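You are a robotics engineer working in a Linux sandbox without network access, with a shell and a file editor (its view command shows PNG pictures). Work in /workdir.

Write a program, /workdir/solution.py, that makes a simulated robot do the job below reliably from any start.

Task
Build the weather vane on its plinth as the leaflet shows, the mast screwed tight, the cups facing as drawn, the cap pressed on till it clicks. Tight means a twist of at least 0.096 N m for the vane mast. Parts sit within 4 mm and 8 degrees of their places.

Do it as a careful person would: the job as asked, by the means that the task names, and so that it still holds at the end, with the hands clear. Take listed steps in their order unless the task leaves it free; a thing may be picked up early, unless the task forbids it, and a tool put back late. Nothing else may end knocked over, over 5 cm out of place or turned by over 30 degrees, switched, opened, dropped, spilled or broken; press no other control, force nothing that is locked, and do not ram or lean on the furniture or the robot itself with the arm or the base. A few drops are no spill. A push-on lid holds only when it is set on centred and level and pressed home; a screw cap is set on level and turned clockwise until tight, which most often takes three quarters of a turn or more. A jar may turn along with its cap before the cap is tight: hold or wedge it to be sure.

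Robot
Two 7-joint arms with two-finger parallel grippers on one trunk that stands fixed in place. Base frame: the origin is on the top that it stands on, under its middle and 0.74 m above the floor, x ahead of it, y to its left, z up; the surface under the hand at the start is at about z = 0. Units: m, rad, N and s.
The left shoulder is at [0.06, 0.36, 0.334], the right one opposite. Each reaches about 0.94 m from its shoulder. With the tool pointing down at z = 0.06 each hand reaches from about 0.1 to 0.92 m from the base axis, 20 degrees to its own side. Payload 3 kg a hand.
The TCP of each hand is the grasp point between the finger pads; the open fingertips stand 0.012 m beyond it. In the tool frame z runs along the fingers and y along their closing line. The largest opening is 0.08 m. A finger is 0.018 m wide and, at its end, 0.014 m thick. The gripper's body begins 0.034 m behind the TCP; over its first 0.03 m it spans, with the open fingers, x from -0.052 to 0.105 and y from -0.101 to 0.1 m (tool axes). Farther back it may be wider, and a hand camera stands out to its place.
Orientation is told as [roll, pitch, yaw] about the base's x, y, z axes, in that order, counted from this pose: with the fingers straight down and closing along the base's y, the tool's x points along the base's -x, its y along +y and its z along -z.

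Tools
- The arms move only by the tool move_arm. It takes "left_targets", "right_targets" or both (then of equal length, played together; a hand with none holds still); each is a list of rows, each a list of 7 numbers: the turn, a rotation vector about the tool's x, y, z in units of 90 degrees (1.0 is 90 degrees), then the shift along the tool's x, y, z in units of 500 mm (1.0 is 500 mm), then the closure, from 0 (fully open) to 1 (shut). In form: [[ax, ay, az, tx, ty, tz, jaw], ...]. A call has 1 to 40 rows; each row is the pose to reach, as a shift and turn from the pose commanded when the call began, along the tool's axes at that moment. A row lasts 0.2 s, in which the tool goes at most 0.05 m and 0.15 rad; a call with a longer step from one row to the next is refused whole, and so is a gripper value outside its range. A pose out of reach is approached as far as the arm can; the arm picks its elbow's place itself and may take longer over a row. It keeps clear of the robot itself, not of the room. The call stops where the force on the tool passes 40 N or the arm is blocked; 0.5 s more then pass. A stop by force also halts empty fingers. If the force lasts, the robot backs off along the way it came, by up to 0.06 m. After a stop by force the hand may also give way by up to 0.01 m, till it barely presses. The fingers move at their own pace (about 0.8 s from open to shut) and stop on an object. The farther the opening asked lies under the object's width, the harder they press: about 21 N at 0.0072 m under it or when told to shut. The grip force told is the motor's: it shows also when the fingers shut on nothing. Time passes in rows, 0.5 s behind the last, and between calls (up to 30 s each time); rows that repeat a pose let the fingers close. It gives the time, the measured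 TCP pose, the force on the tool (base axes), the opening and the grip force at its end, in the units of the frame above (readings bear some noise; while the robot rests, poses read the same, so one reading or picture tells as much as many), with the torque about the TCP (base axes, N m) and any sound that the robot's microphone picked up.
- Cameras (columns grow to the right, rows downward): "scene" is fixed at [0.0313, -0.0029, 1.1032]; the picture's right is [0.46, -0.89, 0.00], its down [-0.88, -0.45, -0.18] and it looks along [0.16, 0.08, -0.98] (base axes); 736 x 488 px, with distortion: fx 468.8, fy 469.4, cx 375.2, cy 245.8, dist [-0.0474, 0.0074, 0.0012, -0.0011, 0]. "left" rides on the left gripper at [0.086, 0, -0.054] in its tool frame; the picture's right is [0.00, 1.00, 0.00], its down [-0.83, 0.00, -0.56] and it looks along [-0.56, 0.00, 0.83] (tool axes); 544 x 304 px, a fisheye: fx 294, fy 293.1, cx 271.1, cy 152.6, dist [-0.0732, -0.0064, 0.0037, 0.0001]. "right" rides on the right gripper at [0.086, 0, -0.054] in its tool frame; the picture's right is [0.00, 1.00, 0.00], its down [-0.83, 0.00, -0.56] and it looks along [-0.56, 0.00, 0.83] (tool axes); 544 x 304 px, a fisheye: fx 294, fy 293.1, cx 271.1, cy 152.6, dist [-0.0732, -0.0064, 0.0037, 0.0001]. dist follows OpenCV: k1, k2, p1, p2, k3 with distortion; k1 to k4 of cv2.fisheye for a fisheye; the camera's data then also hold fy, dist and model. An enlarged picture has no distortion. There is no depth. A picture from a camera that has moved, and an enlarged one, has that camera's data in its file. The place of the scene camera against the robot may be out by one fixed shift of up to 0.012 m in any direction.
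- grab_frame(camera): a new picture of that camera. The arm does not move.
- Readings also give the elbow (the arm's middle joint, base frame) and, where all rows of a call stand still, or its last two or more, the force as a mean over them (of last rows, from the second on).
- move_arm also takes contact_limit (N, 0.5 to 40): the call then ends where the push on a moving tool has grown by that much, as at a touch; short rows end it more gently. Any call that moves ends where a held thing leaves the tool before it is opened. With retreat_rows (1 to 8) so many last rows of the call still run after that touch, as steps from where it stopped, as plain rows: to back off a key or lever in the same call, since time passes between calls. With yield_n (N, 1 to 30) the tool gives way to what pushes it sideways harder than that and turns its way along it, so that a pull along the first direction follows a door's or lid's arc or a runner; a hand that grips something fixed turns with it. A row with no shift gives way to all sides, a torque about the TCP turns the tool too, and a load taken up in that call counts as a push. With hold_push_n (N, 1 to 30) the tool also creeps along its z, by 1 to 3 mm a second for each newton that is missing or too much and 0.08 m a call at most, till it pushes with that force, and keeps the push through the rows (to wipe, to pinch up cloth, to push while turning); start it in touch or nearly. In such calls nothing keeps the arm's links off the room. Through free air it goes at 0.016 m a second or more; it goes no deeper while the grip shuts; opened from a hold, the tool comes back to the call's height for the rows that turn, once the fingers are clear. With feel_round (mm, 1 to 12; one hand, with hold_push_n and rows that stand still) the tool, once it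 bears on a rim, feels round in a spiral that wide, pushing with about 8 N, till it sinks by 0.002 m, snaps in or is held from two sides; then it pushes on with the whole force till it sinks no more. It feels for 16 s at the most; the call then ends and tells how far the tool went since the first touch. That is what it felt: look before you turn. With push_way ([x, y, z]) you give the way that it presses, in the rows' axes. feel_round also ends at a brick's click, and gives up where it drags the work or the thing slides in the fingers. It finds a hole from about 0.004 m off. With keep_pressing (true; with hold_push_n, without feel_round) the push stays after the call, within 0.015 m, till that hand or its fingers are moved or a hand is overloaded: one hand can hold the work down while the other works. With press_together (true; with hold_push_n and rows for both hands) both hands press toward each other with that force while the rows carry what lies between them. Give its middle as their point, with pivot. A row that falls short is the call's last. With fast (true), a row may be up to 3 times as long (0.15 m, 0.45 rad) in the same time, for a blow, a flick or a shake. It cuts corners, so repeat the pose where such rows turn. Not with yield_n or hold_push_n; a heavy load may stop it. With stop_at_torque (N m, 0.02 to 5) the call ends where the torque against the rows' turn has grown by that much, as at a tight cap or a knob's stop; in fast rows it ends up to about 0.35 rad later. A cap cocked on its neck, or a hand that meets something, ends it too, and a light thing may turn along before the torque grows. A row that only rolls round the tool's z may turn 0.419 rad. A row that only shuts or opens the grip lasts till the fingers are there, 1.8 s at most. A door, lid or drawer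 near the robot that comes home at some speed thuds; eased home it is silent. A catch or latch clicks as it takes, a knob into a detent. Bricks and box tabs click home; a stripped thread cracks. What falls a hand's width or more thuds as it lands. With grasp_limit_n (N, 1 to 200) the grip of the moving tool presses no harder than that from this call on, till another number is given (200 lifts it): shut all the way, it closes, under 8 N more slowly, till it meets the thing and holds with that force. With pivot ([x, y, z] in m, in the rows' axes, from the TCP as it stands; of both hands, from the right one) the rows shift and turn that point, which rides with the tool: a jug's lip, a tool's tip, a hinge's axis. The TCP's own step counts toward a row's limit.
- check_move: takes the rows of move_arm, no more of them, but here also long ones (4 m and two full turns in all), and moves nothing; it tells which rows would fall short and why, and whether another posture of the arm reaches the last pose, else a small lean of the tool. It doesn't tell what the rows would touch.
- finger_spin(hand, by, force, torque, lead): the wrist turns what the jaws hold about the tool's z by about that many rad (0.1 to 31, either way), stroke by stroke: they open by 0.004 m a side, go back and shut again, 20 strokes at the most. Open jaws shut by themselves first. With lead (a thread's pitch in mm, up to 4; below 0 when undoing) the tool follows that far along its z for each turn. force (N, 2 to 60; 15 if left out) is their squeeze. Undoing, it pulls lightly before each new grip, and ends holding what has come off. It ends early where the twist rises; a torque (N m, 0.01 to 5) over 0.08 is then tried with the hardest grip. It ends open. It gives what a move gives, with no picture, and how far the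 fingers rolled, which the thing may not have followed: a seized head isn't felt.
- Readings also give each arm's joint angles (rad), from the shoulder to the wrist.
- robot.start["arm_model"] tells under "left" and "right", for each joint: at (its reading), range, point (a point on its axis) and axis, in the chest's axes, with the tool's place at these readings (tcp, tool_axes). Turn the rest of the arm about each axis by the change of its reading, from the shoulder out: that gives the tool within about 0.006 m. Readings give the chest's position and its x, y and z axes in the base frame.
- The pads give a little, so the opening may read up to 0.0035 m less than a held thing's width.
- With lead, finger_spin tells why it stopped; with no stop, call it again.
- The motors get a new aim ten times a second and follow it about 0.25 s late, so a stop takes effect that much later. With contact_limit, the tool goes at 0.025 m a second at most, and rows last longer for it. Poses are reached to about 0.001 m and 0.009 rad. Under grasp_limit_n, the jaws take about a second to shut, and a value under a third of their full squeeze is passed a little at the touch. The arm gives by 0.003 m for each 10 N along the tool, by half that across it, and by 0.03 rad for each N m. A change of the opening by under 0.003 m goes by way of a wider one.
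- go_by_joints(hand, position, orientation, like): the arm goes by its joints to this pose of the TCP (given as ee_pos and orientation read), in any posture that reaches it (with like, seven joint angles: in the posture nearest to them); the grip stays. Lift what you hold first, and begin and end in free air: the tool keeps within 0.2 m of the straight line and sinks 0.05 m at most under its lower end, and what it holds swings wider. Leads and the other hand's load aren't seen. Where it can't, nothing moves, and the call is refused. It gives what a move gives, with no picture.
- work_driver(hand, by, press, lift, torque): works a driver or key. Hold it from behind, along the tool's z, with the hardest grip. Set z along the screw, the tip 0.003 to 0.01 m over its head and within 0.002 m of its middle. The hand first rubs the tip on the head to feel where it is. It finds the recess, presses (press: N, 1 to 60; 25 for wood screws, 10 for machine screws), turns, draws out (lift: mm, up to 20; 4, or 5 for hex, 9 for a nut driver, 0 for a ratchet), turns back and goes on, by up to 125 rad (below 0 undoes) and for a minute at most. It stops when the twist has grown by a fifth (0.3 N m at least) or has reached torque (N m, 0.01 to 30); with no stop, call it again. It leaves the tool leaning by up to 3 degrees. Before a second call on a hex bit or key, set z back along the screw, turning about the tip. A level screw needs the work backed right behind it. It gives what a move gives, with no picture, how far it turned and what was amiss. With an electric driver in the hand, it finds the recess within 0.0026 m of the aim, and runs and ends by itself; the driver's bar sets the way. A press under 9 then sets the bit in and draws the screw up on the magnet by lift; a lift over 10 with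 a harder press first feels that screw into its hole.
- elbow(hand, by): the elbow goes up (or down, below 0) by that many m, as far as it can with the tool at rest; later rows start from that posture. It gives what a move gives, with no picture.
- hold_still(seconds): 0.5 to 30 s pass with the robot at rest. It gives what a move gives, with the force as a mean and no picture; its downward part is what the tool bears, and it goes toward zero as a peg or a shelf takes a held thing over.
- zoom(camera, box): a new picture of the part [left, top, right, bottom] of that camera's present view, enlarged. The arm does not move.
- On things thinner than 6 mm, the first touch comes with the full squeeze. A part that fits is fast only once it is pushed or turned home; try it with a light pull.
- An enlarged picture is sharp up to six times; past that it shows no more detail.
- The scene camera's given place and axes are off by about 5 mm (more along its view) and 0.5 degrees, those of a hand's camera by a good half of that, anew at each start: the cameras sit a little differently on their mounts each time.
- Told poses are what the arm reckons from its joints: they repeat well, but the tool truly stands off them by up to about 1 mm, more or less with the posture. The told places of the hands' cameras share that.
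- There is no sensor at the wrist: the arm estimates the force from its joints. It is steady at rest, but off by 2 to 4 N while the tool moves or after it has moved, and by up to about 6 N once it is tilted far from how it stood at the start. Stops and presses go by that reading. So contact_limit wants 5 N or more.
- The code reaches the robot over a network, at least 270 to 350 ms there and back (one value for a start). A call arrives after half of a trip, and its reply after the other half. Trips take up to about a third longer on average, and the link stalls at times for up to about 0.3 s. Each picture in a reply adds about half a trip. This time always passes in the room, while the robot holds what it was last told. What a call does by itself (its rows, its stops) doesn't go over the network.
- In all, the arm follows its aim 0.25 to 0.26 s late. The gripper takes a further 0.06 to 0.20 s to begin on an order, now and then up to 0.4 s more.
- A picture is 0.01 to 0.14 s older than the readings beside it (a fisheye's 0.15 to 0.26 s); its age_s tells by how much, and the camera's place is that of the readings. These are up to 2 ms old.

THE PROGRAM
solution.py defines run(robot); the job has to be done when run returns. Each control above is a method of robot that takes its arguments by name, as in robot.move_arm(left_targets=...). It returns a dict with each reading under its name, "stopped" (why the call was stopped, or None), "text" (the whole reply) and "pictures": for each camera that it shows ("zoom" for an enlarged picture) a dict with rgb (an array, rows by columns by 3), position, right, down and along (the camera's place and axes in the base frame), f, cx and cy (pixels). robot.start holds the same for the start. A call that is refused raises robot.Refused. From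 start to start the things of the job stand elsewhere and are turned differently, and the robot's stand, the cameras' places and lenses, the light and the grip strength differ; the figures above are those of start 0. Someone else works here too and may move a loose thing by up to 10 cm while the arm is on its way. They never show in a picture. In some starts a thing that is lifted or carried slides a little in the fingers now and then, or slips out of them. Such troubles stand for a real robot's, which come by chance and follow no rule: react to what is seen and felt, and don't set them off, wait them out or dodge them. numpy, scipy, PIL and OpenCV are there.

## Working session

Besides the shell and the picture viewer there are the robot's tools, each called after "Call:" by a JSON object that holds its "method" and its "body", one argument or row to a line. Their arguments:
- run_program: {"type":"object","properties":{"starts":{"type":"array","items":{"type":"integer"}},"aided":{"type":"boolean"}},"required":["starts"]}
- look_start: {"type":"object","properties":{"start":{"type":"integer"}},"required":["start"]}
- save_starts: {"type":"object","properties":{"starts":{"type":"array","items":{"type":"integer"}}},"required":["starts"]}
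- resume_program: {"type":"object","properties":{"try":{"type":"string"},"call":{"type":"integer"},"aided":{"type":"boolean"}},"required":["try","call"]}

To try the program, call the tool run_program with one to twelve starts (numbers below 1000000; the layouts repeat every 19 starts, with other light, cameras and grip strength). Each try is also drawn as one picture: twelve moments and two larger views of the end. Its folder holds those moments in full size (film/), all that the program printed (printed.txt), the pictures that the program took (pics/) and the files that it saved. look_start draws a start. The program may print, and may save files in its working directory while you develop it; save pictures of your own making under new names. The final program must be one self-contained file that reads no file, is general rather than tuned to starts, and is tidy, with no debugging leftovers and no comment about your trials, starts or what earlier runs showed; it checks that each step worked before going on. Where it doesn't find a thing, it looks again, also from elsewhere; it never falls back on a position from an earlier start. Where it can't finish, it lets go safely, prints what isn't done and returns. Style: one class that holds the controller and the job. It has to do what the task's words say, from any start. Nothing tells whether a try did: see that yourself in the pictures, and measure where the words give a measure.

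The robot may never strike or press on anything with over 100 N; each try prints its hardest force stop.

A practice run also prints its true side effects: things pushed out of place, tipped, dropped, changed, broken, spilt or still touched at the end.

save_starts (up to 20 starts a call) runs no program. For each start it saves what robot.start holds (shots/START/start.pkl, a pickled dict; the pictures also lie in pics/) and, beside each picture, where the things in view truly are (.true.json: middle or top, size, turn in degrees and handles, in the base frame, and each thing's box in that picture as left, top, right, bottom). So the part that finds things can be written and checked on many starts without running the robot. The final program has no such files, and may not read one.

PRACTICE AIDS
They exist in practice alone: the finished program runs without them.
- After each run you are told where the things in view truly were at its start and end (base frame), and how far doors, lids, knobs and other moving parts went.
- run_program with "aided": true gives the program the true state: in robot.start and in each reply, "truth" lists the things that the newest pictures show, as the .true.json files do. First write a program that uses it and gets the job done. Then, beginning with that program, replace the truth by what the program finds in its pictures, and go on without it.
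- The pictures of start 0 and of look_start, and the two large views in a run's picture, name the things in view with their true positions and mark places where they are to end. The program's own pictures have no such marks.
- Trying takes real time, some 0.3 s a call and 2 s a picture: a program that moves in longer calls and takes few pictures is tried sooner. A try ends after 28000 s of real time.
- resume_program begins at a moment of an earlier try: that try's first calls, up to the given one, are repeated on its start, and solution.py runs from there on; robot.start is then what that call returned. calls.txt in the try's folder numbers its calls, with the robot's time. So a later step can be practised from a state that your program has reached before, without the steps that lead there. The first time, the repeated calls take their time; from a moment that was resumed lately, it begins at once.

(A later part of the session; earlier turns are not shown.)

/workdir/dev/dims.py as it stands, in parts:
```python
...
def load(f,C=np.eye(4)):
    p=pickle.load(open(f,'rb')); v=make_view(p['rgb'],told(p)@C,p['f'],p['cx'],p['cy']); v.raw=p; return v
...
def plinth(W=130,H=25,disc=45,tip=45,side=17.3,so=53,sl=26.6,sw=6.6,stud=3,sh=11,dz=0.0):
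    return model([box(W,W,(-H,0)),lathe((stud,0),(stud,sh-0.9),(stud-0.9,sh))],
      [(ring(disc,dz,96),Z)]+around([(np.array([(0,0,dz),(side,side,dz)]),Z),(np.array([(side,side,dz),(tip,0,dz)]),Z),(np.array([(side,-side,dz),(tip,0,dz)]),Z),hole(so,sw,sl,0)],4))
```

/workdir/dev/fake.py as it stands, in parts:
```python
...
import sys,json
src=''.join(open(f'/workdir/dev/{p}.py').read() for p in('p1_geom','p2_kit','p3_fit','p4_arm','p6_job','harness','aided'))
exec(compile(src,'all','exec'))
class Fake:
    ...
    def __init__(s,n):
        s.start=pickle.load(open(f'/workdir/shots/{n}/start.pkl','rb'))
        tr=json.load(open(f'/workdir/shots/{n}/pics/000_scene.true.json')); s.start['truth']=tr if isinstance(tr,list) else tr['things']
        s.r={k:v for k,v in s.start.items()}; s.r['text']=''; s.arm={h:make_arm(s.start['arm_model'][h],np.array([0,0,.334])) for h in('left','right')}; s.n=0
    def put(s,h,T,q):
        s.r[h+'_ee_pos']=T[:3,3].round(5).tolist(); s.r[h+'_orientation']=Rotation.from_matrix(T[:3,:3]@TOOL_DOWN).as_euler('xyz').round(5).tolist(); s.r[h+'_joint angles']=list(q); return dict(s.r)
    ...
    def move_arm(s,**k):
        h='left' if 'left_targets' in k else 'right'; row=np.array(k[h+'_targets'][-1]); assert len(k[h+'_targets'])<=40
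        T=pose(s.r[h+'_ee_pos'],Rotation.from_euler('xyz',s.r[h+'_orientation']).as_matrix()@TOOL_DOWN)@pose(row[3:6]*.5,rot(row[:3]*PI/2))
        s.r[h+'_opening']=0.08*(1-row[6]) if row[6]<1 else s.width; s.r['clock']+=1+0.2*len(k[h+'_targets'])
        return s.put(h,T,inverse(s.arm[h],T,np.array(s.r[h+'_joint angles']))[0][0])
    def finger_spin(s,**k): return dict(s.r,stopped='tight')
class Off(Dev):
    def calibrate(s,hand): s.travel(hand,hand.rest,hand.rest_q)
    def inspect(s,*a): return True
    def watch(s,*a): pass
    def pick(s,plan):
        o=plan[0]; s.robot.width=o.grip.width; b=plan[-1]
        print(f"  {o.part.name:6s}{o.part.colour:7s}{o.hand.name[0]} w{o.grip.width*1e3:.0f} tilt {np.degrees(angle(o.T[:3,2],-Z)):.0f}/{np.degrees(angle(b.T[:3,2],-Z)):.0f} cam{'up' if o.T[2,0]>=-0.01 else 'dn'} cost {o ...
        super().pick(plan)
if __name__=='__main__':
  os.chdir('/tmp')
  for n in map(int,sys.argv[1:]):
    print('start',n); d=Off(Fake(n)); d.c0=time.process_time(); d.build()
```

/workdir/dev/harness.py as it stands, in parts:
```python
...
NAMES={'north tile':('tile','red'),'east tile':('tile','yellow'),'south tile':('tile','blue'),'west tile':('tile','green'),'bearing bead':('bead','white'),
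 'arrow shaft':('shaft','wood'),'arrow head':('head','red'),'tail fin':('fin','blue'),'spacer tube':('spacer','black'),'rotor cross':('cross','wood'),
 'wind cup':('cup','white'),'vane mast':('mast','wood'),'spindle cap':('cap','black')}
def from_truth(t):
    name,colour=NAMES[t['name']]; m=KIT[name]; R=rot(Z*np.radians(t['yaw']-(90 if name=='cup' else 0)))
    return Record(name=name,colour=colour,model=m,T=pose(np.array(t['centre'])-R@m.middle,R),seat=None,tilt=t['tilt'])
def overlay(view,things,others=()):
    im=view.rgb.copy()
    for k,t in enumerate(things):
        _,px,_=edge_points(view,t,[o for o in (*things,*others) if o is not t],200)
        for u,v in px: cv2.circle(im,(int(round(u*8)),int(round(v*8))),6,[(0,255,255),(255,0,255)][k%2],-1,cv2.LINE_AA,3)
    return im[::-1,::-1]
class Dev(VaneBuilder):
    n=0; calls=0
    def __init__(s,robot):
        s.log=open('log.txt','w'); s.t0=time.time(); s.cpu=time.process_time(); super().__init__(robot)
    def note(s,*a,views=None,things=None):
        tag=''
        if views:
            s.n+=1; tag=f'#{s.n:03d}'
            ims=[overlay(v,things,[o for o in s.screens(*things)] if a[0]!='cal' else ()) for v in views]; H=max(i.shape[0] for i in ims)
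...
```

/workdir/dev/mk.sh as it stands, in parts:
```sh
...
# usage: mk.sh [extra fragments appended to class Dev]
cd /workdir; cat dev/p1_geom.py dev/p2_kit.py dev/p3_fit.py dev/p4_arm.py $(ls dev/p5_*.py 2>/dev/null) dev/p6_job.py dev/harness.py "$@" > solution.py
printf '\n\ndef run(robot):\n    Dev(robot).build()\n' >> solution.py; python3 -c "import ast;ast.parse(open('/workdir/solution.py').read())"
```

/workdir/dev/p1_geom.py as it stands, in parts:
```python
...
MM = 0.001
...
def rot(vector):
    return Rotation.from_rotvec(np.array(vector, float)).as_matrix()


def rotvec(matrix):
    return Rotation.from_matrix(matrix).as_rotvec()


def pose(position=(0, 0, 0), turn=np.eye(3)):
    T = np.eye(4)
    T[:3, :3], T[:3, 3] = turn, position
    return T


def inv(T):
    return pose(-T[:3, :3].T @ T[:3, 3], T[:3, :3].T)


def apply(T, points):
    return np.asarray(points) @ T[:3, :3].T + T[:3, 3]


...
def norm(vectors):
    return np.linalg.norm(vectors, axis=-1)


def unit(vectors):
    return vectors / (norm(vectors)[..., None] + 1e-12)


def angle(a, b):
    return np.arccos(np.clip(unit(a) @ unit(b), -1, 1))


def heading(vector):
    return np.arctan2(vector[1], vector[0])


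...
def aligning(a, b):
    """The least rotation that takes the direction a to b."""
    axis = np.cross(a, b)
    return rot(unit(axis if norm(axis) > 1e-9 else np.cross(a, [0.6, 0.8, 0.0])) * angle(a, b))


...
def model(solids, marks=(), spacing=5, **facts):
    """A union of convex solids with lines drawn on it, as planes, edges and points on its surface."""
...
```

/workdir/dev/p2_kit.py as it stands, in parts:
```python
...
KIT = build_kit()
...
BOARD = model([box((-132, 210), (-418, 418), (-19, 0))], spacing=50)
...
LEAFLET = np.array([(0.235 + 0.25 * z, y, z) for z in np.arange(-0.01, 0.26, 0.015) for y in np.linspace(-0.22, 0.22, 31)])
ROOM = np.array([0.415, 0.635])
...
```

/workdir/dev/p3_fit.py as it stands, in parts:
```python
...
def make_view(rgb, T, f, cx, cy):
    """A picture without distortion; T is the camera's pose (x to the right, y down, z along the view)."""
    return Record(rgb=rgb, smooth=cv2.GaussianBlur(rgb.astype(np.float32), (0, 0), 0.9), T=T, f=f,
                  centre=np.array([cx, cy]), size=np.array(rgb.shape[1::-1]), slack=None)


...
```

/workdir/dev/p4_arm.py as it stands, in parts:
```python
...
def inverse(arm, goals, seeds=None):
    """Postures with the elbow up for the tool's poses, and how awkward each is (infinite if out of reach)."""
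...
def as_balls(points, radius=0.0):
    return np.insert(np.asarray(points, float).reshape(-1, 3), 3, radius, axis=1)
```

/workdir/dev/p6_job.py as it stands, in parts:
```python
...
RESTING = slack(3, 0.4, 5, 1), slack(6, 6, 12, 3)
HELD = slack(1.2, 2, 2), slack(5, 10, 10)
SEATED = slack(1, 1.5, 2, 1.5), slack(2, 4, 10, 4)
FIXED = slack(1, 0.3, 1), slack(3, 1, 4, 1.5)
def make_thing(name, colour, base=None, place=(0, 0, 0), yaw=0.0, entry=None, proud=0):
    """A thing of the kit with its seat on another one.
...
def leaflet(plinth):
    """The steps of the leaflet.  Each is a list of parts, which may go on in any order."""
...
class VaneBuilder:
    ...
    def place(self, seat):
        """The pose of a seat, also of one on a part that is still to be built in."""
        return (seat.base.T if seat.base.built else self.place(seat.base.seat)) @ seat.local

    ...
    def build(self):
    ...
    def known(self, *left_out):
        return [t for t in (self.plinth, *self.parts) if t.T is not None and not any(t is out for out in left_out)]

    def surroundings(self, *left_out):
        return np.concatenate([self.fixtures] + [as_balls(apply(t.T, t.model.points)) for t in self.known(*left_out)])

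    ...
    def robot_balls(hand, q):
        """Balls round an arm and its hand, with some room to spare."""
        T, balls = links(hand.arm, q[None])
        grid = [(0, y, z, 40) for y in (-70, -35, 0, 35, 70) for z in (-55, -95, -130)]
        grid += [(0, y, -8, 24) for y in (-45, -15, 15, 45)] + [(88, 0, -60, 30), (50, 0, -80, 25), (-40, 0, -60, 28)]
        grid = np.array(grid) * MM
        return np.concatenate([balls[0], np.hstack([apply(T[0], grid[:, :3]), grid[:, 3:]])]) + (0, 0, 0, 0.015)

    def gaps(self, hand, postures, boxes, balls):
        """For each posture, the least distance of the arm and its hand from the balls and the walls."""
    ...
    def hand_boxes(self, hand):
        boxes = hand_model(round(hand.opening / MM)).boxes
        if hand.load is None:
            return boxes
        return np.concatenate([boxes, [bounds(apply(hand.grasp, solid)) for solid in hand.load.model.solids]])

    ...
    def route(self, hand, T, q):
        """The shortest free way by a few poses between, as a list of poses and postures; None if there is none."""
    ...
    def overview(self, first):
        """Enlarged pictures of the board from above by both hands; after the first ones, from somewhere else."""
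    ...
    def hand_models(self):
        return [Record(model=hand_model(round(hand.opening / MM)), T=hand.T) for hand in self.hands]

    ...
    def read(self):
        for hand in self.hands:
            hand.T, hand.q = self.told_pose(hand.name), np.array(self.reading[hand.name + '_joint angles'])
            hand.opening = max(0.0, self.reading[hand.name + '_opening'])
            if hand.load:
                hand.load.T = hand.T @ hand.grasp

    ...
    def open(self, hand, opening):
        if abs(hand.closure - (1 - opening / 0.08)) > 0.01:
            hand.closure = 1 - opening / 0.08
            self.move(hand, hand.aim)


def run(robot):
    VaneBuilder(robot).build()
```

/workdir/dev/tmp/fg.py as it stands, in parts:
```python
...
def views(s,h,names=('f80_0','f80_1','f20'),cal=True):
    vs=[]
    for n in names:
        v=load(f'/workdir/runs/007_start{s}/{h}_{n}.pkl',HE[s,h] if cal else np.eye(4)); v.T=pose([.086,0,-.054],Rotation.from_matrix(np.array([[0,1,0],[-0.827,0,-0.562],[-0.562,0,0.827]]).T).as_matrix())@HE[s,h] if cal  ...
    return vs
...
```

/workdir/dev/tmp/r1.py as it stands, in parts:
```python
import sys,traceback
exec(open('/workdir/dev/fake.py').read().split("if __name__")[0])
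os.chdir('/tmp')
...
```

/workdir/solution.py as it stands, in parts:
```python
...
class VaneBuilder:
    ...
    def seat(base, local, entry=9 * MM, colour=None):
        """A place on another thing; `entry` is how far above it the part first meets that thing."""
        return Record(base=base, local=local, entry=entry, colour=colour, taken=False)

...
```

```bash
cd /workdir; head -30 runs/010_start9/calls.txt | cut -c1-150; ls runs/010_start9 | head -20; cat dev/tmp/ovdata.py; cat dev/aided.py; python3 -c "
import json
t=json.load(open('shots/7/pics/000_scene.true.json'))
t=t if isinstance(t,list) else t['things']
for x in t: print({k:v for k,v in x.items() if k!='box'})
"; ls shots
```

```text
1 2.3 s go_by_joints
2 2.6 s zoom
3 3.1 s zoom
4 5.7 s go_by_joints
5 6.0 s zoom
6 6.5 s zoom
7 9.3 s move_arm
8 11.9 s go_by_joints
9 12.2 s zoom
10 13.9 s move_arm
11 15.4 s move_arm
12 17.3 s move_arm
13 17.7 s zoom
14 20.2 s go_by_joints
15 23.3 s go_by_joints
16 23.7 s zoom
17 24.2 s zoom
18 26.3 s move_arm
19 26.7 s zoom
20 27.3 s zoom
21 29.4 s move_arm
22 29.7 s zoom
23 30.3 s zoom
24 32.4 s move_arm
25 32.7 s zoom
26 33.4 s zoom
27 35.7 s move_arm
28 36.2 s zoom
29 36.7 s zoom
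30 38.9 s move_arm
calls.txt
film
film.png
log.txt
pics
printed.txt
solution.py
v001.jpg
v001.pkl
v002.jpg
v002.pkl
v003.jpg
v003.pkl
v004.jpg
v004.pkl
v005.jpg
v005.pkl
v006.jpg
v006.pkl
v007.jpg
exec(open('/workdir/dev/dims.py').read()); exec(open('/workdir/dev/p2_kit.py').read())
import re
_h=open('/workdir/dev/harness.py').read(); exec(_h[_h.index('NAMES='):_h.index('def overlay')])
CAL=pickle.load(open('/workdir/dev/tmp/he2.pkl','rb')); R0=np.diag([-1.,1.,-1.])
def ov(s):
    out=[];hands=[]
    for h in('left','right'):
        vs=[load(f'/workdir/runs/007_start{s}/{h}_ov{i}.pkl',CAL[s,h]) for i in range(3)]; r=vs[0].raw['readings']
        hands.append(Record(model=hand_model(80),T=pose(r[h+'_ee_pos'],Rotation.from_euler('xyz',r[h+'_orientation']).as_matrix()@R0))); out.append(vs)
    tr=json.load(open(f'/workdir/shots/{s}/pics/000_scene.true.json')); tr=tr if isinstance(tr,list) else tr['things']
    th=[from_truth(t) for t in tr if t['name'] in NAMES]; [t for t in th if t.name=='cup'][0].colour='red'
    yc=[t for t in th if t.name=='mast'][0].T[1,3]+0.14
    return out,hands,th,Record(name='plinth',colour='brown',model=KIT['plinth'],T=pose([0.305,yc-0.005,0.0435]))
def sil(v,t,solids=None):
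    m=np.zeros(v.rgb.shape[:2],np.uint8)
    for s in solids or t.model.solids: cv2.fillConvexPoly(m,cv2.convexHull(project(v,apply(t.T,s)).clip(-9999,9999).round().astype(np.int32)),1)
    return m>0
    def survey(s):
        if s.things: raise KeyboardInterrupt('lost')
        tr=s.robot.start['truth']; s.things=[from_truth(t) for t in tr if t['name'] in NAMES]
        s.named('cup')[0].colour='red'
        yc=s.named('mast')[0].T[1,3]+0.14
        s.plinth=Record(name='plinth',colour='brown',model=KIT['plinth'],T=pose([0.305,yc-0.005,0.044]),seat=None); s.things.append(s.plinth)
        s.floor=0.019; s.walls=s.plinth.T[:2,3]+(0.415,0.635)
        s.fixtures=np.concatenate([s.fixtures,as_balls([(0.535+0.25*z,yc+y,z) for z in np.arange(0.01,0.275,0.015) for y in np.arange(-0.22,0.221,0.015)],0.008)])
    def mount(s,parts,seats):
        try: super().mount(parts,seats)
        except RuntimeError as e:
            print('SKIP',parts[0].name,e)
            if parts[0].name not in('cup','tile','fin','head') or any(h.load for h in s.hands): raise
    def set_cups(s):
        if abs(s.plinth.T[1,3])<0.02: super().set_cups()
    lenient=True
{'name': 'north tile', 'centre': [0.245, 0.265, 0.044], 'size': [0.04, 0.006, 0.047], 'yaw': 0.0, 'tilt': 0, 'foot_top_z': [0.02, 0.067]}
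{'name': 'east tile', 'centre': [0.245, 0.165, 0.044], 'size': [0.04, 0.006, 0.047], 'yaw': 0.0, 'tilt': 0, 'foot_top_z': [0.02, 0.067]}
{'name': 'south tile', 'centre': [0.245, 0.315, 0.044], 'size': [0.04, 0.006, 0.047], 'yaw': 0.0, 'tilt': 0, 'foot_top_z': [0.02, 0.067]}
{'name': 'west tile', 'centre': [0.245, 0.215, 0.044], 'size': [0.04, 0.006, 0.047], 'yaw': 0.0, 'tilt': 0, 'foot_top_z': [0.02, 0.067]}
{'name': 'bearing bead', 'centre': [0.47, 0.07, 0.026], 'size': [0.018, 0.018, 0.014], 'yaw': -90.0, 'tilt': 0, 'foot_top_z': [0.019, 0.033]}
{'name': 'arrow shaft', 'centre': [0.455, 0.255, 0.029], 'size': [0.2, 0.023, 0.02], 'yaw': -90.0, 'tilt': 0, 'foot_top_z': [0.019, 0.039]}
{'name': 'arrow head', 'centre': [0.36, 0.173, 0.041], 'size': [0.06, 0.004, 0.042], 'yaw': -90.0, 'tilt': 0, 'foot_top_z': [0.02, 0.062]}
{'name': 'tail fin', 'centre': [0.36, 0.315, 0.044], 'size': [0.071, 0.004, 0.048], 'yaw': -90.0, 'tilt': 0, 'foot_top_z': [0.02, 0.068]}
{'name': 'spacer tube', 'centre': [0.47, 0.005, 0.04], 'size': [0.014, 0.014, 0.042], 'yaw': -90.0, 'tilt': 0, 'foot_top_z': [0.019, 0.061]}
{'name': 'rotor cross', 'centre': [0.405, -0.295, 0.03], 'size': [0.152, 0.152, 0.022], 'yaw': -45.0, 'tilt': 0, 'foot_top_z': [0.019, 0.041]}
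{'name': 'wind cup', 'centre': [0.193, -0.256, 0.047], 'size': [0.042, 0.033, 0.055], 'yaw': -121.0, 'tilt': 0, 'foot_top_z': [0.019, 0.074]}
{'name': 'wind cup', 'centre': [0.344, -0.118, 0.047], 'size': [0.042, 0.033, 0.055], 'yaw': 93.0, 'tilt': 0, 'foot_top_z': [0.019, 0.074]}
{'name': 'wind cup', 'centre': [0.243, -0.188, 0.047], 'size': [0.042, 0.033, 0.055], 'yaw': 71.0, 'tilt': 0, 'foot_top_z': [0.019, 0.074]}
{'name': 'wind cup', 'centre': [0.2, -0.345, 0.047], 'size': [0.042, 0.033, 0.055], 'yaw': 21.0, 'tilt': 0, 'foot_top_z': [0.019, 0.074]}
{'name': 'vane mast', 'centre': [0.47, -0.14, 0.115], 'size': [0.02, 0.02, 0.192], 'yaw': -90.0, 'tilt': 0, 'foot_top_z': [0.019, 0.211]}
{'name': 'spindle cap', 'centre': [0.47, -0.065, 0.028], 'size': [0.018, 0.018, 0.018], 'yaw': -90.0, 'tilt': 0, 'foot_top_z': [0.019, 0.037]}
0
1
10
11
12
13
14
15
16
17
18
2
3
4
5
6
7
8
9
```

```bash
cd /workdir; cp dev/harness.py dev/tmp/harness_old.py; rm dev/aided.py
python3 - <<'E'
s=open('dev/harness.py').read()
head=s[:s.index('class Dev(')]
body='''def tilt_of(T): return np.degrees(angle(T[:3,2],Z))
def show_T(t): return f"{(apply(t.T,t.model.middle)/MM).round(1)} y{np.degrees(heading(t.T[:3,0])):.1f} t{tilt_of(t.T):.1f}"
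class Dev(VaneBuilder):
    n=0; ncall=0; truth=()
    def __init__(s,robot):
        s.log=open('log.txt','w'); s.cpu=time.process_time()
        if 'arm_model' in robot.start and robot.start['clock']<0.1: super().__init__(robot)
        else: s.resume(robot)
    def resume(s,robot):
        import glob
        for f in sorted(glob.glob('/workdir/runs/*/state_*.pkl'))[::-1]:
            if abs(float(f.split('_t')[-1][:-4])-robot.start['clock'])<0.35:
                d=pickle.load(open(f,'rb'))
                if all(norm(np.subtract(d['reading'][k],robot.start[k]))<0.002 for k in('left_ee_pos','right_ee_pos')): break
        else: raise SystemExit('no state')
        s.__dict__.update(d); s.robot=robot; s.reading=robot.start; s.board.model=BOARD
        fresh=[p for st in leaflet(make_thing('plinth','brown')) for p in st]
        for t,n in zip(s.parts,fresh):
            t.seat.local,t.seat.entry,t.seat.proud=n.seat.local,n.seat.entry,n.seat.proud
            for k,v in vars(n).items(): vars(t).setdefault(k,v)
        for t in(s.plinth,*s.parts): t.model=KIT[t.name]
        s.read(); s.note('resumed',f)
    def save(s):
        ms=[(t,t.model) for t in(s.plinth,s.board,*s.parts)]
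        for t,_ in ms: t.model=None
        d={k:v for k,v in s.__dict__.items() if k not in('robot','log','cpu','tried')}; d['reading']={k:v for k,v in s.reading.items() if k!='pictures'}
        pickle.dump(d,open(f"state_{s.ncall:04d}_t{s.last_clock:.1f}.pkl",'wb'))
        for t,m in ms: t.model=m
    last_clock=0
    def advance(s,step):
        s.note('== advance',step[0].name,'call',s.ncall,'load',[h.load and h.load.name for h in s.hands],'unsure' if s.unsure else '')
        if not any(h.work for h in s.hands) and s.ncall: s.save()
        try: super().advance(step)
        except (RuntimeError,s.robot.Refused) as e: s.note('!! TROUBLE',e); raise
    def note(s,*a,views=None,things=None,others=()):
        tag=''
        if views:
            s.n+=1; tag=f'#{s.n:03d}'
            ims=[overlay(v,things,others) for v in views]
            if len(ims)>3: ims=[np.vstack(ims[k::len(ims)//2]) for k in range(len(ims)//2)] if len(ims)%2==0 else ims
            H=max(i.shape[0] for i in ims)
            Image.fromarray(np.hstack([np.pad(i,((0,H-i.shape[0]),(0,0),(0,0))) for i in ims])).save(f'v{s.n:03d}.jpg',quality=88)
            pickle.dump(dict(views=[(v.T,v.f,v.centre,cv2.imencode('.jpg',v.rgb,[1,97])[1]) for v in views],things=[(getattr(t,'name',''),t.T) for t in things],
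               hands=[(h.T,h.opening) for h in s.hands],world=[(t.name,t.T) for t in s.known()]),open(f'v{s.n:03d}.pkl','wb'))
        print(f"{s.reading['clock']:6.1f}",tag,*a,file=s.log,flush=True)
    def call(s,control,**k):
        cpu=time.process_time()-s.cpu; s.ncall+=1
        try: r=super().call(control,**k)
        except s.robot.Refused as e: s.note('REFUSED',control,e); raise
        s.cpu=time.process_time(); s.last_clock=r['clock']
        h=k.get('hand') or ('left' if 'left_targets' in k else 'right')
        extra=[l for l in r['text'].split('\\n') if not l.startswith(('left_','right_','clock','chest','truth')) and 'joints allow' not in l and 'so far' not in l]
        s.note('  ',s.ncall,control[:4],h[0],r[h+'_ee_pos'],r[h+'_orientation'],'F',r[h+'_wrist_force'],'op',r[h+'_opening'],r[h+'_gripper_force'],
               {a:b for a,b in k.items() if a not in('hand','position','orientation','like','left_targets','right_targets')} or '',
               'dq %.2f'%np.abs(np.array(k['like'])-r[h+'_joint angles']).max() if 'like' in k else '','cpu %.1f'%cpu if cpu>1.5 else '',*extra)
        return r
    def zoom(s,hand,frame):
        s.ncall+=1
        r=s.robot.zoom(camera=hand.name,box=[int(v) for v in frame]); p=r['pictures']['zoom']; s.last_clock=r.get('clock',s.last_clock)
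        s.truth=r.get('truth',[])+[t for t in s.truth if t.get('at')==s.reading['clock']]
        for t in s.truth: t['at']=s.reading['clock']
        return make_view(p['rgb'],hand.T@hand.mount,p['f'],p['cx'],p['cy'])
    def against(s,x):
        mid=apply(x.T,x.model.middle)
        c=[t for t in s.truth if NAMES.get(t['name'],[0])[0]==x.name and norm(t['centre']-mid)<0.03]
        if not c: return ''
        t=min(c,key=lambda t:norm(t['centre']-mid))
        return f"| err {((mid-t['centre'])/MM).round(1)} true y{t['yaw']-(90 if x.name=='cup' else 0):.0f} t{t['tilt']}"
    def measure(s,views,subjects):
        before=[t.T for t,_ in subjects]
        r=super().measure(views,subjects)
        for k,((t,lee),T) in enumerate(zip(subjects,before)):
            kind={id(RESTING):'rest',id(HELD):'held',id(SEATED):'seat',id(FIXED):'fix'}[id(lee)]
            off=f"off {(apply(inv(s.place(t.seat))@t.T,-Z*t.model.peg)/MM+Z*t.model.peg/MM).round(1)}" if len(views)>1 and k==0 else f"d{norm(apply(t.T,t.model.middle)-apply(T,t.model.middle))/MM:.1f}"
            s.note('M',t.name,kind,f"m{t.match:.2f}{'W' if t.wide else ''}",show_T(t),off,s.against(t),views=views if k==0 else None,things=[t.trial for t,_ in subjects],others=s.hand_models()+s.known(*(t for t,_ in subjects)))
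        return r
    def calibrate(s,hand):
        m=hand.mount; super().calibrate(hand); s.note('cal',hand.name,hand.calibrated,((hand.mount-m)[:3,3]/MM).round(1),np.degrees(rotvec((inv(m)@hand.mount)[:3,:3])).round(2))
    def map_board(s,views):
        super().map_board(views); s.note('survey',len(views),'free',len(s.free),views=views[-6:],things=s.known(),others=s.hand_models())
        for t in(s.plinth,*s.parts):
            if t.T is None: s.note('   S MISSING',t.colour,t.name)
            elif not t.built or t is s.plinth: s.note('   S',t.colour,t.name,show_T(t),s.against(t))
    def go_to(s,o):
        s.note('option',o.part.colour,o.part.name,o.hand.name,'to',o.seat and getattr(o.seat.base,'name','board'),f"w{o.grip.width/MM:.0f} tilt{np.degrees(angle(o.T[:3,2],-Z)):.0f} cost{o.cost:.1f} drop{o.drop/MM:.0f}",'at',(o.T[:3,3]/MM).round())
        super().go_to(o)
    def post_watcher(s,o):
        super().post_watcher(o); w=o.hand.other; d=s.place(o.part.seat)[:3,3]-(w.T@w.mount)[:3,3]
        s.note('watcher',w.name,f'dist {norm(d):.2f} way {np.degrees(heading(d)):.0f} down {np.degrees(np.arcsin(-unit(d)[2])):.0f}')
'''
open('dev/harness.py','w').write(head+body)
s=open('dev/p6_job.py').read()
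s=s[:s.index('\n\ndef run(robot)')]
open('dev/p6_job.py','w').write(s)
f=open('dev/fake.py').read()
f=f[:f.index('class Off(')].replace("'p6_job','harness','aided'","'p5_find','p6_job','harness'")
f=f.replace("def finger_spin(s,**k): return dict(s.r,stopped='tight')","def finger_spin(s,**k): return dict(s.r,stopped='tight',text='torque asked')")
f=f.replace("return s.put(h,T,inverse(s.arm[h],T,np.array(s.r[h+'_joint angles']))[0][0])","""q,c=inverse(s.arm[h],T,np.array(s.r[h+'_joint angles']))
        if not np.isfinite(c[0]): print('   ?? move out of planned reach',h,T[:3,3].round(3),q.round(2))
        return dict(s.put(h,T,q[0]),text='click' if k.get('contact_limit')==12 else '')""").replace("s.r['text']=''","s.r['text']=''; s.r['stopped']=None")
f+='''class Off(Dev):
    def save(s): pass
    def zoom(s,*a): return Record()
    def calibrate(s,hand): hand.calibrated=True
    def measure(s,views,subjects): return True
    def survey(s):
        s.overview(True)
        if s.plinth.T is None:
            th=[from_truth(t) for t in s.robot.start['truth'] if t['name'] in NAMES]; cups=[t for t in th if t.name=='cup']; cups[RED].colour='red'
            yc=[t for t in th if t.name=='mast'][0].T[1,3]+0.14
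            s.plinth.T=pose([0.305,yc-0.005,0.0435]); s.board.T=pose([0.305,yc-0.005,0.019]); s.walls=s.board.T[:2,3]+ROOM
            for p in s.parts:
                t=next(t for t in th if (t.name,t.colour)==(p.name,p.colour)); th=[x for x in th if x is not t]; p.T=t.T
                if t.tilt>30:
                    R=rot(Z*heading(t.T[:3,0]))@aligning(p.model.rests[3 if t.tilt<80 else 2],-Z); c=apply(t.T,p.model.middle)-R@p.model.middle; c[2]=0.019-(p.model.corners@R[2]).min(); p.T=pose(c,R)
        grid=apply(s.board.T,[(x,y,0) for x in np.arange(-0.11,0.18,0.01) for y in np.arange(-0.39,0.4,0.01)])
        pts=np.concatenate([apply(t.T,t.model.points) for t in s.known()])
        s.free=grid[cdist(grid[:,:2],pts[:,:2]).min(1)>0.025]
        s.fixtures=np.concatenate([s.stand,as_balls(apply(s.board.T,LEAFLET),0.008)]); s.unsure=False
    def go_to(s,o):
        s.robot.width=o.grip.width; super().go_to(o)
        if o.seat: print(f"->{getattr(o.seat.base,'name','board'):6s} tilt {np.degrees(angle(o.T[:3,2],-Z)):.0f} c{o.cost:.1f} drop{o.drop*1e3:.0f} t{s.reading['clock']:.0f} j{s.robot.n} cpu{time.process_time()-s.c0:.0f}")
        else: print(f"  {o.part.name:6s}{o.part.colour:7s}{o.hand.name[0]} w{o.grip.width*1e3:.0f} tilt {np.degrees(angle(o.T[:3,2],-Z)):.0f} c{o.cost:.1f}",end=' ')
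RED=0
if __name__=='__main__':
  os.chdir('/tmp')
  for n in map(int,sys.argv[1:]):
    print('start',n); d=Off(Fake(n)); d.c0=time.process_time(); d.build()
'''
open('dev/fake.py','w').write(f)
E
OMP_NUM_THREADS=1 timeout 550 python3 dev/fake.py 7 2>&1 | tail -50
```

```text
start 7
  cap   black  l w18 tilt 10 c1.0 ->board  tilt 10 c1.3 drop0 t23 j7 cpu10
  mast  wood   r w6 tilt 0 c0.1 ->plinth tilt 0 c0.1 drop0 t48 j11 cpu12
  mast  wood   r w6 tilt 0 c0.1   tile  red    l w6 tilt 40 c0.4 ->plinth tilt 40 c0.7 drop0 t88 j18 cpu14
  tile  green  l w6 tilt 40 c0.4 ->plinth tilt 40 c0.7 drop0 t124 j24 cpu15
  tile  blue   l w6 tilt 40 c0.5 ->plinth tilt 40 c0.6 drop0 t153 j28 cpu16
  tile  yellow l w6 tilt 40 c0.4 ->plinth tilt 40 c0.7 drop0 t187 j35 cpu18
  bead  white  l w18 tilt 10 c0.6 ->mast   tilt 10 c1.7 drop64 t214 j39 cpu20
  shaft wood   l w24 tilt 10 c0.7 ->mast   tilt 10 c1.2 drop52 t249 j44 cpu21
  fin   blue   l w4 tilt 20 c0.8 ->shaft  tilt 20 c1.0 drop0 t276 j48 cpu22
  head  red    r w4 tilt 10 c0.6 ->shaft  tilt 10 c0.7 drop0 t309 j54 cpu23
  spacerblack  r w14 tilt 10 c0.1 ->mast   tilt 10 c0.4 drop8 t342 j60 cpu25
  cross wood   r w24 tilt 20 c0.2 ->mast   tilt 20 c0.1 drop0 t380 j66 cpu26
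  cup   white  l w33 tilt 40 c1.4 ->cross  tilt 40 c0.7 drop0 t419 j74 cpu27
  cup   white  l w36 tilt 15 c0.7 ->cross  tilt 15 c0.2 drop0 t454 j81 cpu29
  cup   white  r w36 tilt 62 c1.6 ->cross  tilt 62 c0.8 drop0 t488 j86 cpu29
  cup   red    r w33 tilt 40 c1.7 ->cross  tilt 40 c0.9 drop0 t522 j92 cpu30
  cap   black  r w18 tilt 20 c0.3 ->mast   tilt 20 c0.9 drop0 t558 j98 cpu32
  cap   black  r w0 tilt 0 c0.1 The weather vane is built.
```

```bash
cd /workdir; (OMP_NUM_THREADS=1 timeout 560 python3 dev/fake.py 0 1 2 3 4 5 6 8 9 > /tmp/f1.txt 2>&1 &) ; OMP_NUM_THREADS=1 timeout 560 python3 dev/fake.py 10 11 12 13 14 15 16 17 18 > /tmp/f2.txt 2>&1; sleep 20; cat /tmp/f1.txt /tmp/f2.txt | grep -v -E "^  (tile|bead|shaft|fin|head|spacer|cross|mast|cap|cup) ?.*->(plinth|mast|shaft|cross)" | cut -c1-130
```

```text
start 0
  cup   white  r w36 tilt 15 c0.7 ->board  tilt 15 c0.2 drop0 t20 j5 cpu9
  cap   black  r w18 tilt 10 c1.3 ->board  tilt 10 c0.6 drop0 t51 j10 cpu11
cup: no free way for the arm; trying again
cup: no free way for the arm; trying again
cup: no free way for the arm; trying again
cup: no free way for the arm; trying again
cup: no free way for the arm; trying again
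cup: no free way for the arm; trying again
cup: no free way for the arm; trying again
cup: no free way for the arm; trying again
cup: no free way for the arm; trying again
Stopped, as no free way for the arm.
Not done: red cup, black cap.
start 1
  cup   white  r w36 tilt 60 c1.4 ->board  tilt 60 c0.6 drop0 t18 j4 cpu10
  cup   white  r w36 tilt 60 c0.9 ->board  tilt 60 c0.6 drop0 t39 j7 cpu11
  cup   red    r w33 tilt 30 c1.0 ->board  tilt 30 c0.3 drop0 t62 j11 cpu12
  mast  wood   r w6 tilt 0 c0.1   cap   black  r w18 tilt 20 c1.8 ->board  tilt 20 c0.9 drop0 t124 j20 cpu16
shaft: no free way for the arm; trying again
  cap   black  r w0 tilt 0 c0.2 The weather vane is built.
start 2
  cup   white  r w33 tilt 30 c1.2 ->board  tilt 30 c0.4 drop0 t18 j4 cpu8
  cup   white  r w36 tilt 0 c0.7 ->board  tilt 0 c0.5 drop0 t45 j8 cpu9
  cap   black  l w18 tilt 10 c1.0 ->board  tilt 10 c0.6 drop0 t70 j12 cpu12
  mast  wood   r w6 tilt 0 c0.1 mast: no free way for the arm; trying again
mast: no free way for the arm; trying again
mast: no free way for the arm; trying again
mast: no free way for the arm; trying again
mast: no free way for the arm; trying again
mast: no free way for the arm; trying again
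Stopped, as no free way for the arm.
->board  tilt 0 c2.5 drop0 t91 j15 cpu15
Not done: wood mast, red tile, green tile, blue tile, yellow tile, white bead, wood shaft, blue fin, red head, black spacer, wood 
start 3
  mast  wood   r w6 tilt 0 c0.1   cap   black  l w18 tilt 10 c0.5 ->board  tilt 10 c0.8 drop0 t67 j15 cpu12
  cap   black  l w0 tilt 0 c0.1 The weather vane is built.
start 4
  mast  wood   r w6 tilt 0 c0.1   cap   black  r w18 tilt 10 c0.4 ->board  tilt 10 c0.2 drop0 t66 j15 cpu11
fin: no free way for the arm; trying again
  cap   black  r w0 tilt 0 c0.1 The weather vane is built.
start 5
  cup   white  r w36 tilt 30 c0.2 ->board  tilt 30 c0.3 drop0 t18 j5 cpu7
  cap   black  r w18 tilt 10 c1.1 ->board  tilt 10 c0.6 drop0 t49 j11 cpu10
  cup   white  r w36 tilt 30 c1.2 cup: no free way for the arm; trying again
cup: no free way for the arm; trying again
cup: no free way for the arm; trying again
cup: no free way for the arm; trying again
cup: no free way for the arm; trying again
cup: no free way for the arm; trying again
cup: no free way for the arm; trying again
cup: no free way for the arm; trying again
cup: no free way for the arm; trying again
Stopped, as no free way for the arm.
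The right hand is not clear yet, as there is no place for the cup.
The right hand is not clear yet, as there is no place for the cup.
Not done: white cup, red cup, black cap.
start 6
Traceback (most recent call last):
  File "/workdir/dev/fake.py", line 51, in <module>
    print('start',n); d=Off(Fake(n)); d.c0=time.process_time(); d.build()
                                                                ~~~~~~~^^
  File "all", line 766, in build
  File "all", line 778, in take_step
  File "all", line 1578, in advance
  File "all", line 796, in advance
  File "/workdir/dev/fake.py", line 36, in survey
    t=next(t for t in th if (t.name,t.colour)==(p.name,p.colour)); th=[x for x in th if x is not t]; p.T=t.T
StopIteration
start 10
  cup   white  r w36 tilt 30 c1.0 ->board  tilt 30 c0.2 drop0 t16 j4 cpu9
  cup   white  r w36 tilt 45 c0.4 ->board  tilt 45 c0.4 drop0 t36 j6 cpu10
  cap   black  r w18 tilt 10 c1.1 ->board  tilt 10 c0.5 drop0 t68 j12 cpu13
  cap   black  r w0 tilt 0 c0.2 The weather vane is built.
start 11
  cup   white  r w36 tilt 30 c0.2 ->board  tilt 30 c0.3 drop0 t19 j5 cpu9
  cap   black  r w18 tilt 10 c1.1 ->board  tilt 10 c0.6 drop0 t50 j11 cpu13
fin: no free way for the arm; trying again
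  cap   black  r w0 tilt 0 c0.1 The weather vane is built.
start 12
  cup   red    r w36 tilt 60 c0.7 ->board  tilt 60 c0.6 drop0 t19 j5 cpu8
  mast  wood   r w6 tilt 0 c0.1   cap   black  l w18 tilt 10 c0.5 ->board  tilt 10 c1.6 drop0 t90 j17 cpu12
  cup   white  l w36 tilt 36 c1.7 cup: no free way for the arm; trying again
cup: no free way for the arm; trying again
cup: no free way for the arm; trying again
cup: no free way for the arm; trying again
cup: no free way for the arm; trying again
cup: no free way for the arm; trying again
cup: no free way for the arm; trying again
cup: no free way for the arm; trying again
cup: no free way for the arm; trying again
Stopped, as no free way for the arm.
The left hand is not clear yet, as no free way for the arm.
The left hand is not clear yet, as no free way for the arm.
Not done: white cup, white cup, red cup, black cap.
start 13
  mast  wood   r w6 tilt 0 c0.1   cap   black  r w18 tilt 0 c0.4 ->board  tilt 0 c0.7 drop0 t60 j11 cpu23
cup: no free way for the arm; trying again
cup: no free way for the arm; trying again
cup: no free way for the arm; trying again
cup: no free way for the arm; trying again
cup: no free way for the arm; trying again
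cup: no free way for the arm; trying again
cup: no free way for the arm; trying again
cup: no free way for the arm; trying again
cup: no free way for the arm; trying again
Stopped, as no free way for the arm.
Not done: white cup, white cup, white cup, red cup, black cap.
start 14
  cup   white  r w36 tilt 15 c0.3 ->board  tilt 15 c0.4 drop0 t19 j5 cpu9
  cap   black  l w18 tilt 10 c1.0 ->board  tilt 10 c1.3 drop0 t47 j10 cpu11
  cap   black  r w0 tilt 0 c0.1 The weather vane is built.
start 15
  mast  wood   r w6 tilt 0 c0.1   cap   black  l w18 tilt 0 c0.5 ->board  tilt 0 c0.9 drop0 t64 j13 cpu11
cap: no free way for the arm; trying again
  cap   black  r w0 tilt 0 c0.1 The weather vane is built.
start 16
  cup   white  l w36 tilt 30 c0.4 ->board  tilt 30 c1.1 drop0 t24 j7 cpu8
  cap   black  r w18 tilt 10 c1.3 ->board  tilt 10 c0.6 drop0 t59 j14 cpu11
  cap   black  l w0 tilt 0 c0.1 The weather vane is built.
start 17
  mast  wood   r w6 tilt 0 c0.1   cap   black  r w18 tilt 10 c0.4 ->board  tilt 10 c1.1 drop0 t64 j14 cpu12
  cap   black  r w0 tilt 0 c0.1 The weather vane is built.
start 18
  cup   white  r w36 tilt 25 c0.8 ->board  tilt 25 c0.8 drop0 t19 j5 cpu9
  cup   white  r w33 tilt 60 c1.6 ->board  tilt 60 c0.9 drop0 t44 j8 cpu11
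  mast  wood   r w6 tilt 0 c0.1   cap   black  r w18 tilt 10 c0.4 ->board  tilt 10 c0.7 drop0 t108 j18 cpu16
fin: no free way for the arm; trying again
cup: no free way for the arm; trying again
  cap   black  r w0 tilt 0 c0.1 The weather vane is built.
```

```bash
cd /workdir; cat > dev/tmp/rt.py <<'E'
import sys,traceback
sys.argv,args=sys.argv[:1],sys.argv[1:]
exec(open('/workdir/dev/fake.py').read().replace("if __name__=='__main__':","if 0:"))
class D(Off):
    cnt=0
    def go_to(s,o): s.robot.width=o.grip.width; Dev.go_to(s,o)
    def travel(s,hand,T,q,insist=True):
        try: super().travel(hand,T,q,insist)
        except RuntimeError as e:
            if s.route(hand,T,q) is None and (not insist or norm(hand.other.q-hand.other.rest_q)<0.2):
                boxes=s.hand_boxes(hand)
                print('FAIL',[f.name for f in traceback.extract_stack()[-6:-1]],hand.name,'load',hand.load and hand.load.name,'op',hand.opening)
                print('  from',hand.T[:3,3].round(3),hand.T[:3,2].round(2),hand.q.round(2));print('  to  ',T[:3,3].round(3),T[:3,2].round(2),q.round(2))
                print('  gaps: things',s.gaps(hand,np.array([hand.q,q]),boxes,s.surroundings(hand.load)).round(4),'other',s.gaps(hand,np.array([hand.q,q]),boxes,s.robot_balls(hand.other,hand.other.q)).round(4))
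                print('  to rest',s.route(hand,hand.rest,hand.rest_q) is not None)
                s.cnt+=1
                if s.cnt>1: raise KeyboardInterrupt
            raise
os.chdir('/tmp')
for n in map(int,args):
    print('start',n); d=D(Fake(n))
    try: d.build()
    except KeyboardInterrupt: pass
E
(OMP_NUM_THREADS=1 python3 dev/tmp/rt.py 0 2 5 4 > /tmp/f1.txt 2>&1 &) ; OMP_NUM_THREADS=1 python3 dev/tmp/rt.py 12 13 15 1 > /tmp/f2.txt 2>&1; sleep 15; cat /tmp/f1.txt /tmp/f2.txt | cut -c1-150 | grep -v "trying again"
```

```text
start 0
FAIL ['go_to', 'go_to', 'go_to', 'make_room', 'park'] right load None op 0.036000000000000004
  from [0.32  0.11  0.283] [-0.24 -0.24 -0.94] [ 1.03  0.22  0.    1.87  0.09  1.39 -2.92]
  to   [ 0.36 -0.38  0.52] [-0.25  0.   -0.97] [-0.06 -0.61  0.    2.13 -0.01  1.87 -0.06]
  gaps: things [0.03 0.03] other [0.0087 0.03  ]
  to rest False
FAIL ['pick', 'reach_for', 'go_to', 'go_to', 'go_to'] right load None op 0.051000000000000004
  from [0.461 0.087 0.365] [-0.66 -0.14 -0.74] [ 0.68  0.65  0.04  1.06  0.36  2.08 -2.52]
  to   [0.185 0.026 0.129] [ 0.16  0.06 -0.98] [ 1.23 -0.01  0.    2.76 -0.45  0.32 -1.82]
  gaps: things [0.03   0.0093] other [0.03 0.03]
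  to rest True
start 2
FAIL ['go_to', 'go_to', 'go_to', 'make_room', 'park'] left load None op 0.03
  from [ 0.202 -0.167  0.093] [-0.11 -0.13 -0.98] [ 1.23  0.38  0.07  2.29  0.32  0.39 -1.29]
  to   [0.36 0.38 0.52] [-0.25  0.   -0.97] [-0.06 -0.61  0.    2.13 -0.01  1.87 -0.06]
  gaps: things [0.0294 0.03  ] other [0.03 0.03]
  to rest False
FAIL ['go_to', 'go_to', 'go_to', 'make_room', 'park'] left load None op 0.03
  from [ 0.202 -0.167  0.093] [-0.11 -0.13 -0.98] [ 1.23  0.38  0.07  2.29  0.32  0.39 -1.29]
  to   [0.36 0.38 0.52] [-0.25  0.   -0.97] [-0.06 -0.61  0.    2.13 -0.01  1.87 -0.06]
  gaps: things [0.0294 0.03  ] other [0.03 0.03]
  to rest False
start 5
FAIL ['deliver', 'set_in', 'go_to', 'go_to', 'go_to'] right load cup op 0.036000000000000004
  from [ 0.312 -0.372  0.085] [-0.5   0.03 -0.87] [-0.05  0.01  0.    2.83  0.    0.83  0.  ]
  to   [ 0.238 -0.005  0.274] [ 0.17 -0.87 -0.47] [ 1.34  0.24 -0.01  2.01 -0.41  1.9  -3.1 ]
  gaps: things [0.03   0.0109] other [0.03 0.03]
  to rest True
FAIL ['deliver', 'set_in', 'go_to', 'go_to', 'go_to'] right load cup op 0.036000000000000004
  from [ 0.312 -0.372  0.085] [-0.5   0.03 -0.87] [-0.05  0.01  0.    2.83  0.    0.83  0.  ]
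  to   [ 0.238 -0.005  0.274] [ 0.17 -0.87 -0.47] [ 1.34  0.24 -0.01  2.01 -0.41  1.9  -3.1 ]
  gaps: things [0.03   0.0109] other [0.03 0.03]
  to rest True
start 4
FAIL ['go_to', 'go_to', 'go_to', 'make_room', 'park'] left load None op 0.015999999999999997
  from [0.305 0.056 0.239] [ 0.    0.34 -0.94] [ 0.96 -0.18  0.01  2.49 -0.21  1.13 -0.48]
  to   [0.36 0.38 0.52] [-0.25  0.   -0.97] [-0.06 -0.61  0.    2.13 -0.01  1.87 -0.06]
  gaps: things [0.0246 0.03  ] other [0.0243 0.03  ]
  to rest False
The weather vane is built.
start 12
FAIL ['deliver', 'set_in', 'go_to', 'go_to', 'go_to'] left load cup op 0.036000000000000004
  from [ 0.287 -0.119  0.106] [ 0.28  0.51 -0.81] [ 1.31  0.52 -0.05  1.94 -0.44  1.17 -1.16]
  to   [0.301 0.062 0.275] [-0.5  -0.3  -0.81] [ 0.68 -0.29 -0.04  2.55  0.6   1.2   0.24]
  gaps: things [0.0129 0.0202] other [0.03 0.03]
  to rest False
FAIL ['deliver', 'set_in', 'go_to', 'go_to', 'go_to'] left load cup op 0.036000000000000004
  from [ 0.287 -0.119  0.106] [ 0.28  0.51 -0.81] [ 1.31  0.52 -0.05  1.94 -0.44  1.17 -1.16]
  to   [0.301 0.062 0.275] [-0.5  -0.3  -0.81] [ 0.68 -0.29 -0.04  2.55  0.6   1.2   0.24]
  gaps: things [0.0129 0.0202] other [0.03 0.03]
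  to rest False
start 13
FAIL ['pick', 'reach_for', 'go_to', 'go_to', 'go_to'] right load None op 0.051000000000000004
  from [0.32  0.01  0.283] [-0.24 -0.24 -0.94] [ 0.94 -0.02 -0.    2.19  0.05  1.33  0.13]
  to   [ 0.216 -0.111  0.092] [ 0.87  0.02 -0.5 ] [ 1.49  0.08 -0.01  2.94 -1.61  1.04 -0.14]
  gaps: things [0.03   0.0069] other [0.03 0.03]
  to rest True
FAIL ['pick', 'reach_for', 'go_to', 'go_to', 'go_to'] right load None op 0.051000000000000004
  from [ 0.31  -0.245  0.365] [-0.3   0.   -0.96] [ 0.37 -0.71 -0.01  2.6   0.1   1.54  0.34]
  to   [ 0.216 -0.111  0.092] [ 0.87  0.02 -0.5 ] [ 1.49  0.08 -0.01  2.94 -1.61  1.04 -0.14]
  gaps: things [0.03   0.0069] other [0.03 0.03]
  to rest True
start 15
FAIL ['go_to', 'go_to', 'go_to', 'make_room', 'park'] right load None op 0.045
  from [ 0.305 -0.033  0.304] [-0.   -0.5  -0.87] [ 1.04 -0.11  0.01  2.24 -0.25  1.48 -0.44]
  to   [ 0.36 -0.38  0.52] [-0.25  0.   -0.97] [-0.06 -0.61  0.    2.13 -0.01  1.87 -0.06]
  gaps: things [0.03 0.03] other [0.0137 0.03  ]
  to rest False
The weather vane is built.
start 1
FAIL ['go_to', 'go_to', 'go_to', 'make_room', 'park'] left load None op 0.03
  from [ 0.294 -0.105  0.264] [ 0.17  0.   -0.98] [ 1.14 -0.03  0.    2.31 -0.22  0.8   1.29]
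  to   [0.36 0.38 0.52] [-0.25  0.   -0.97] [-0.06 -0.61  0.    2.13 -0.01  1.87 -0.06]
  gaps: things [0.0229 0.03  ] other [0.0211 0.03  ]
  to rest False
The weather vane is built.
```

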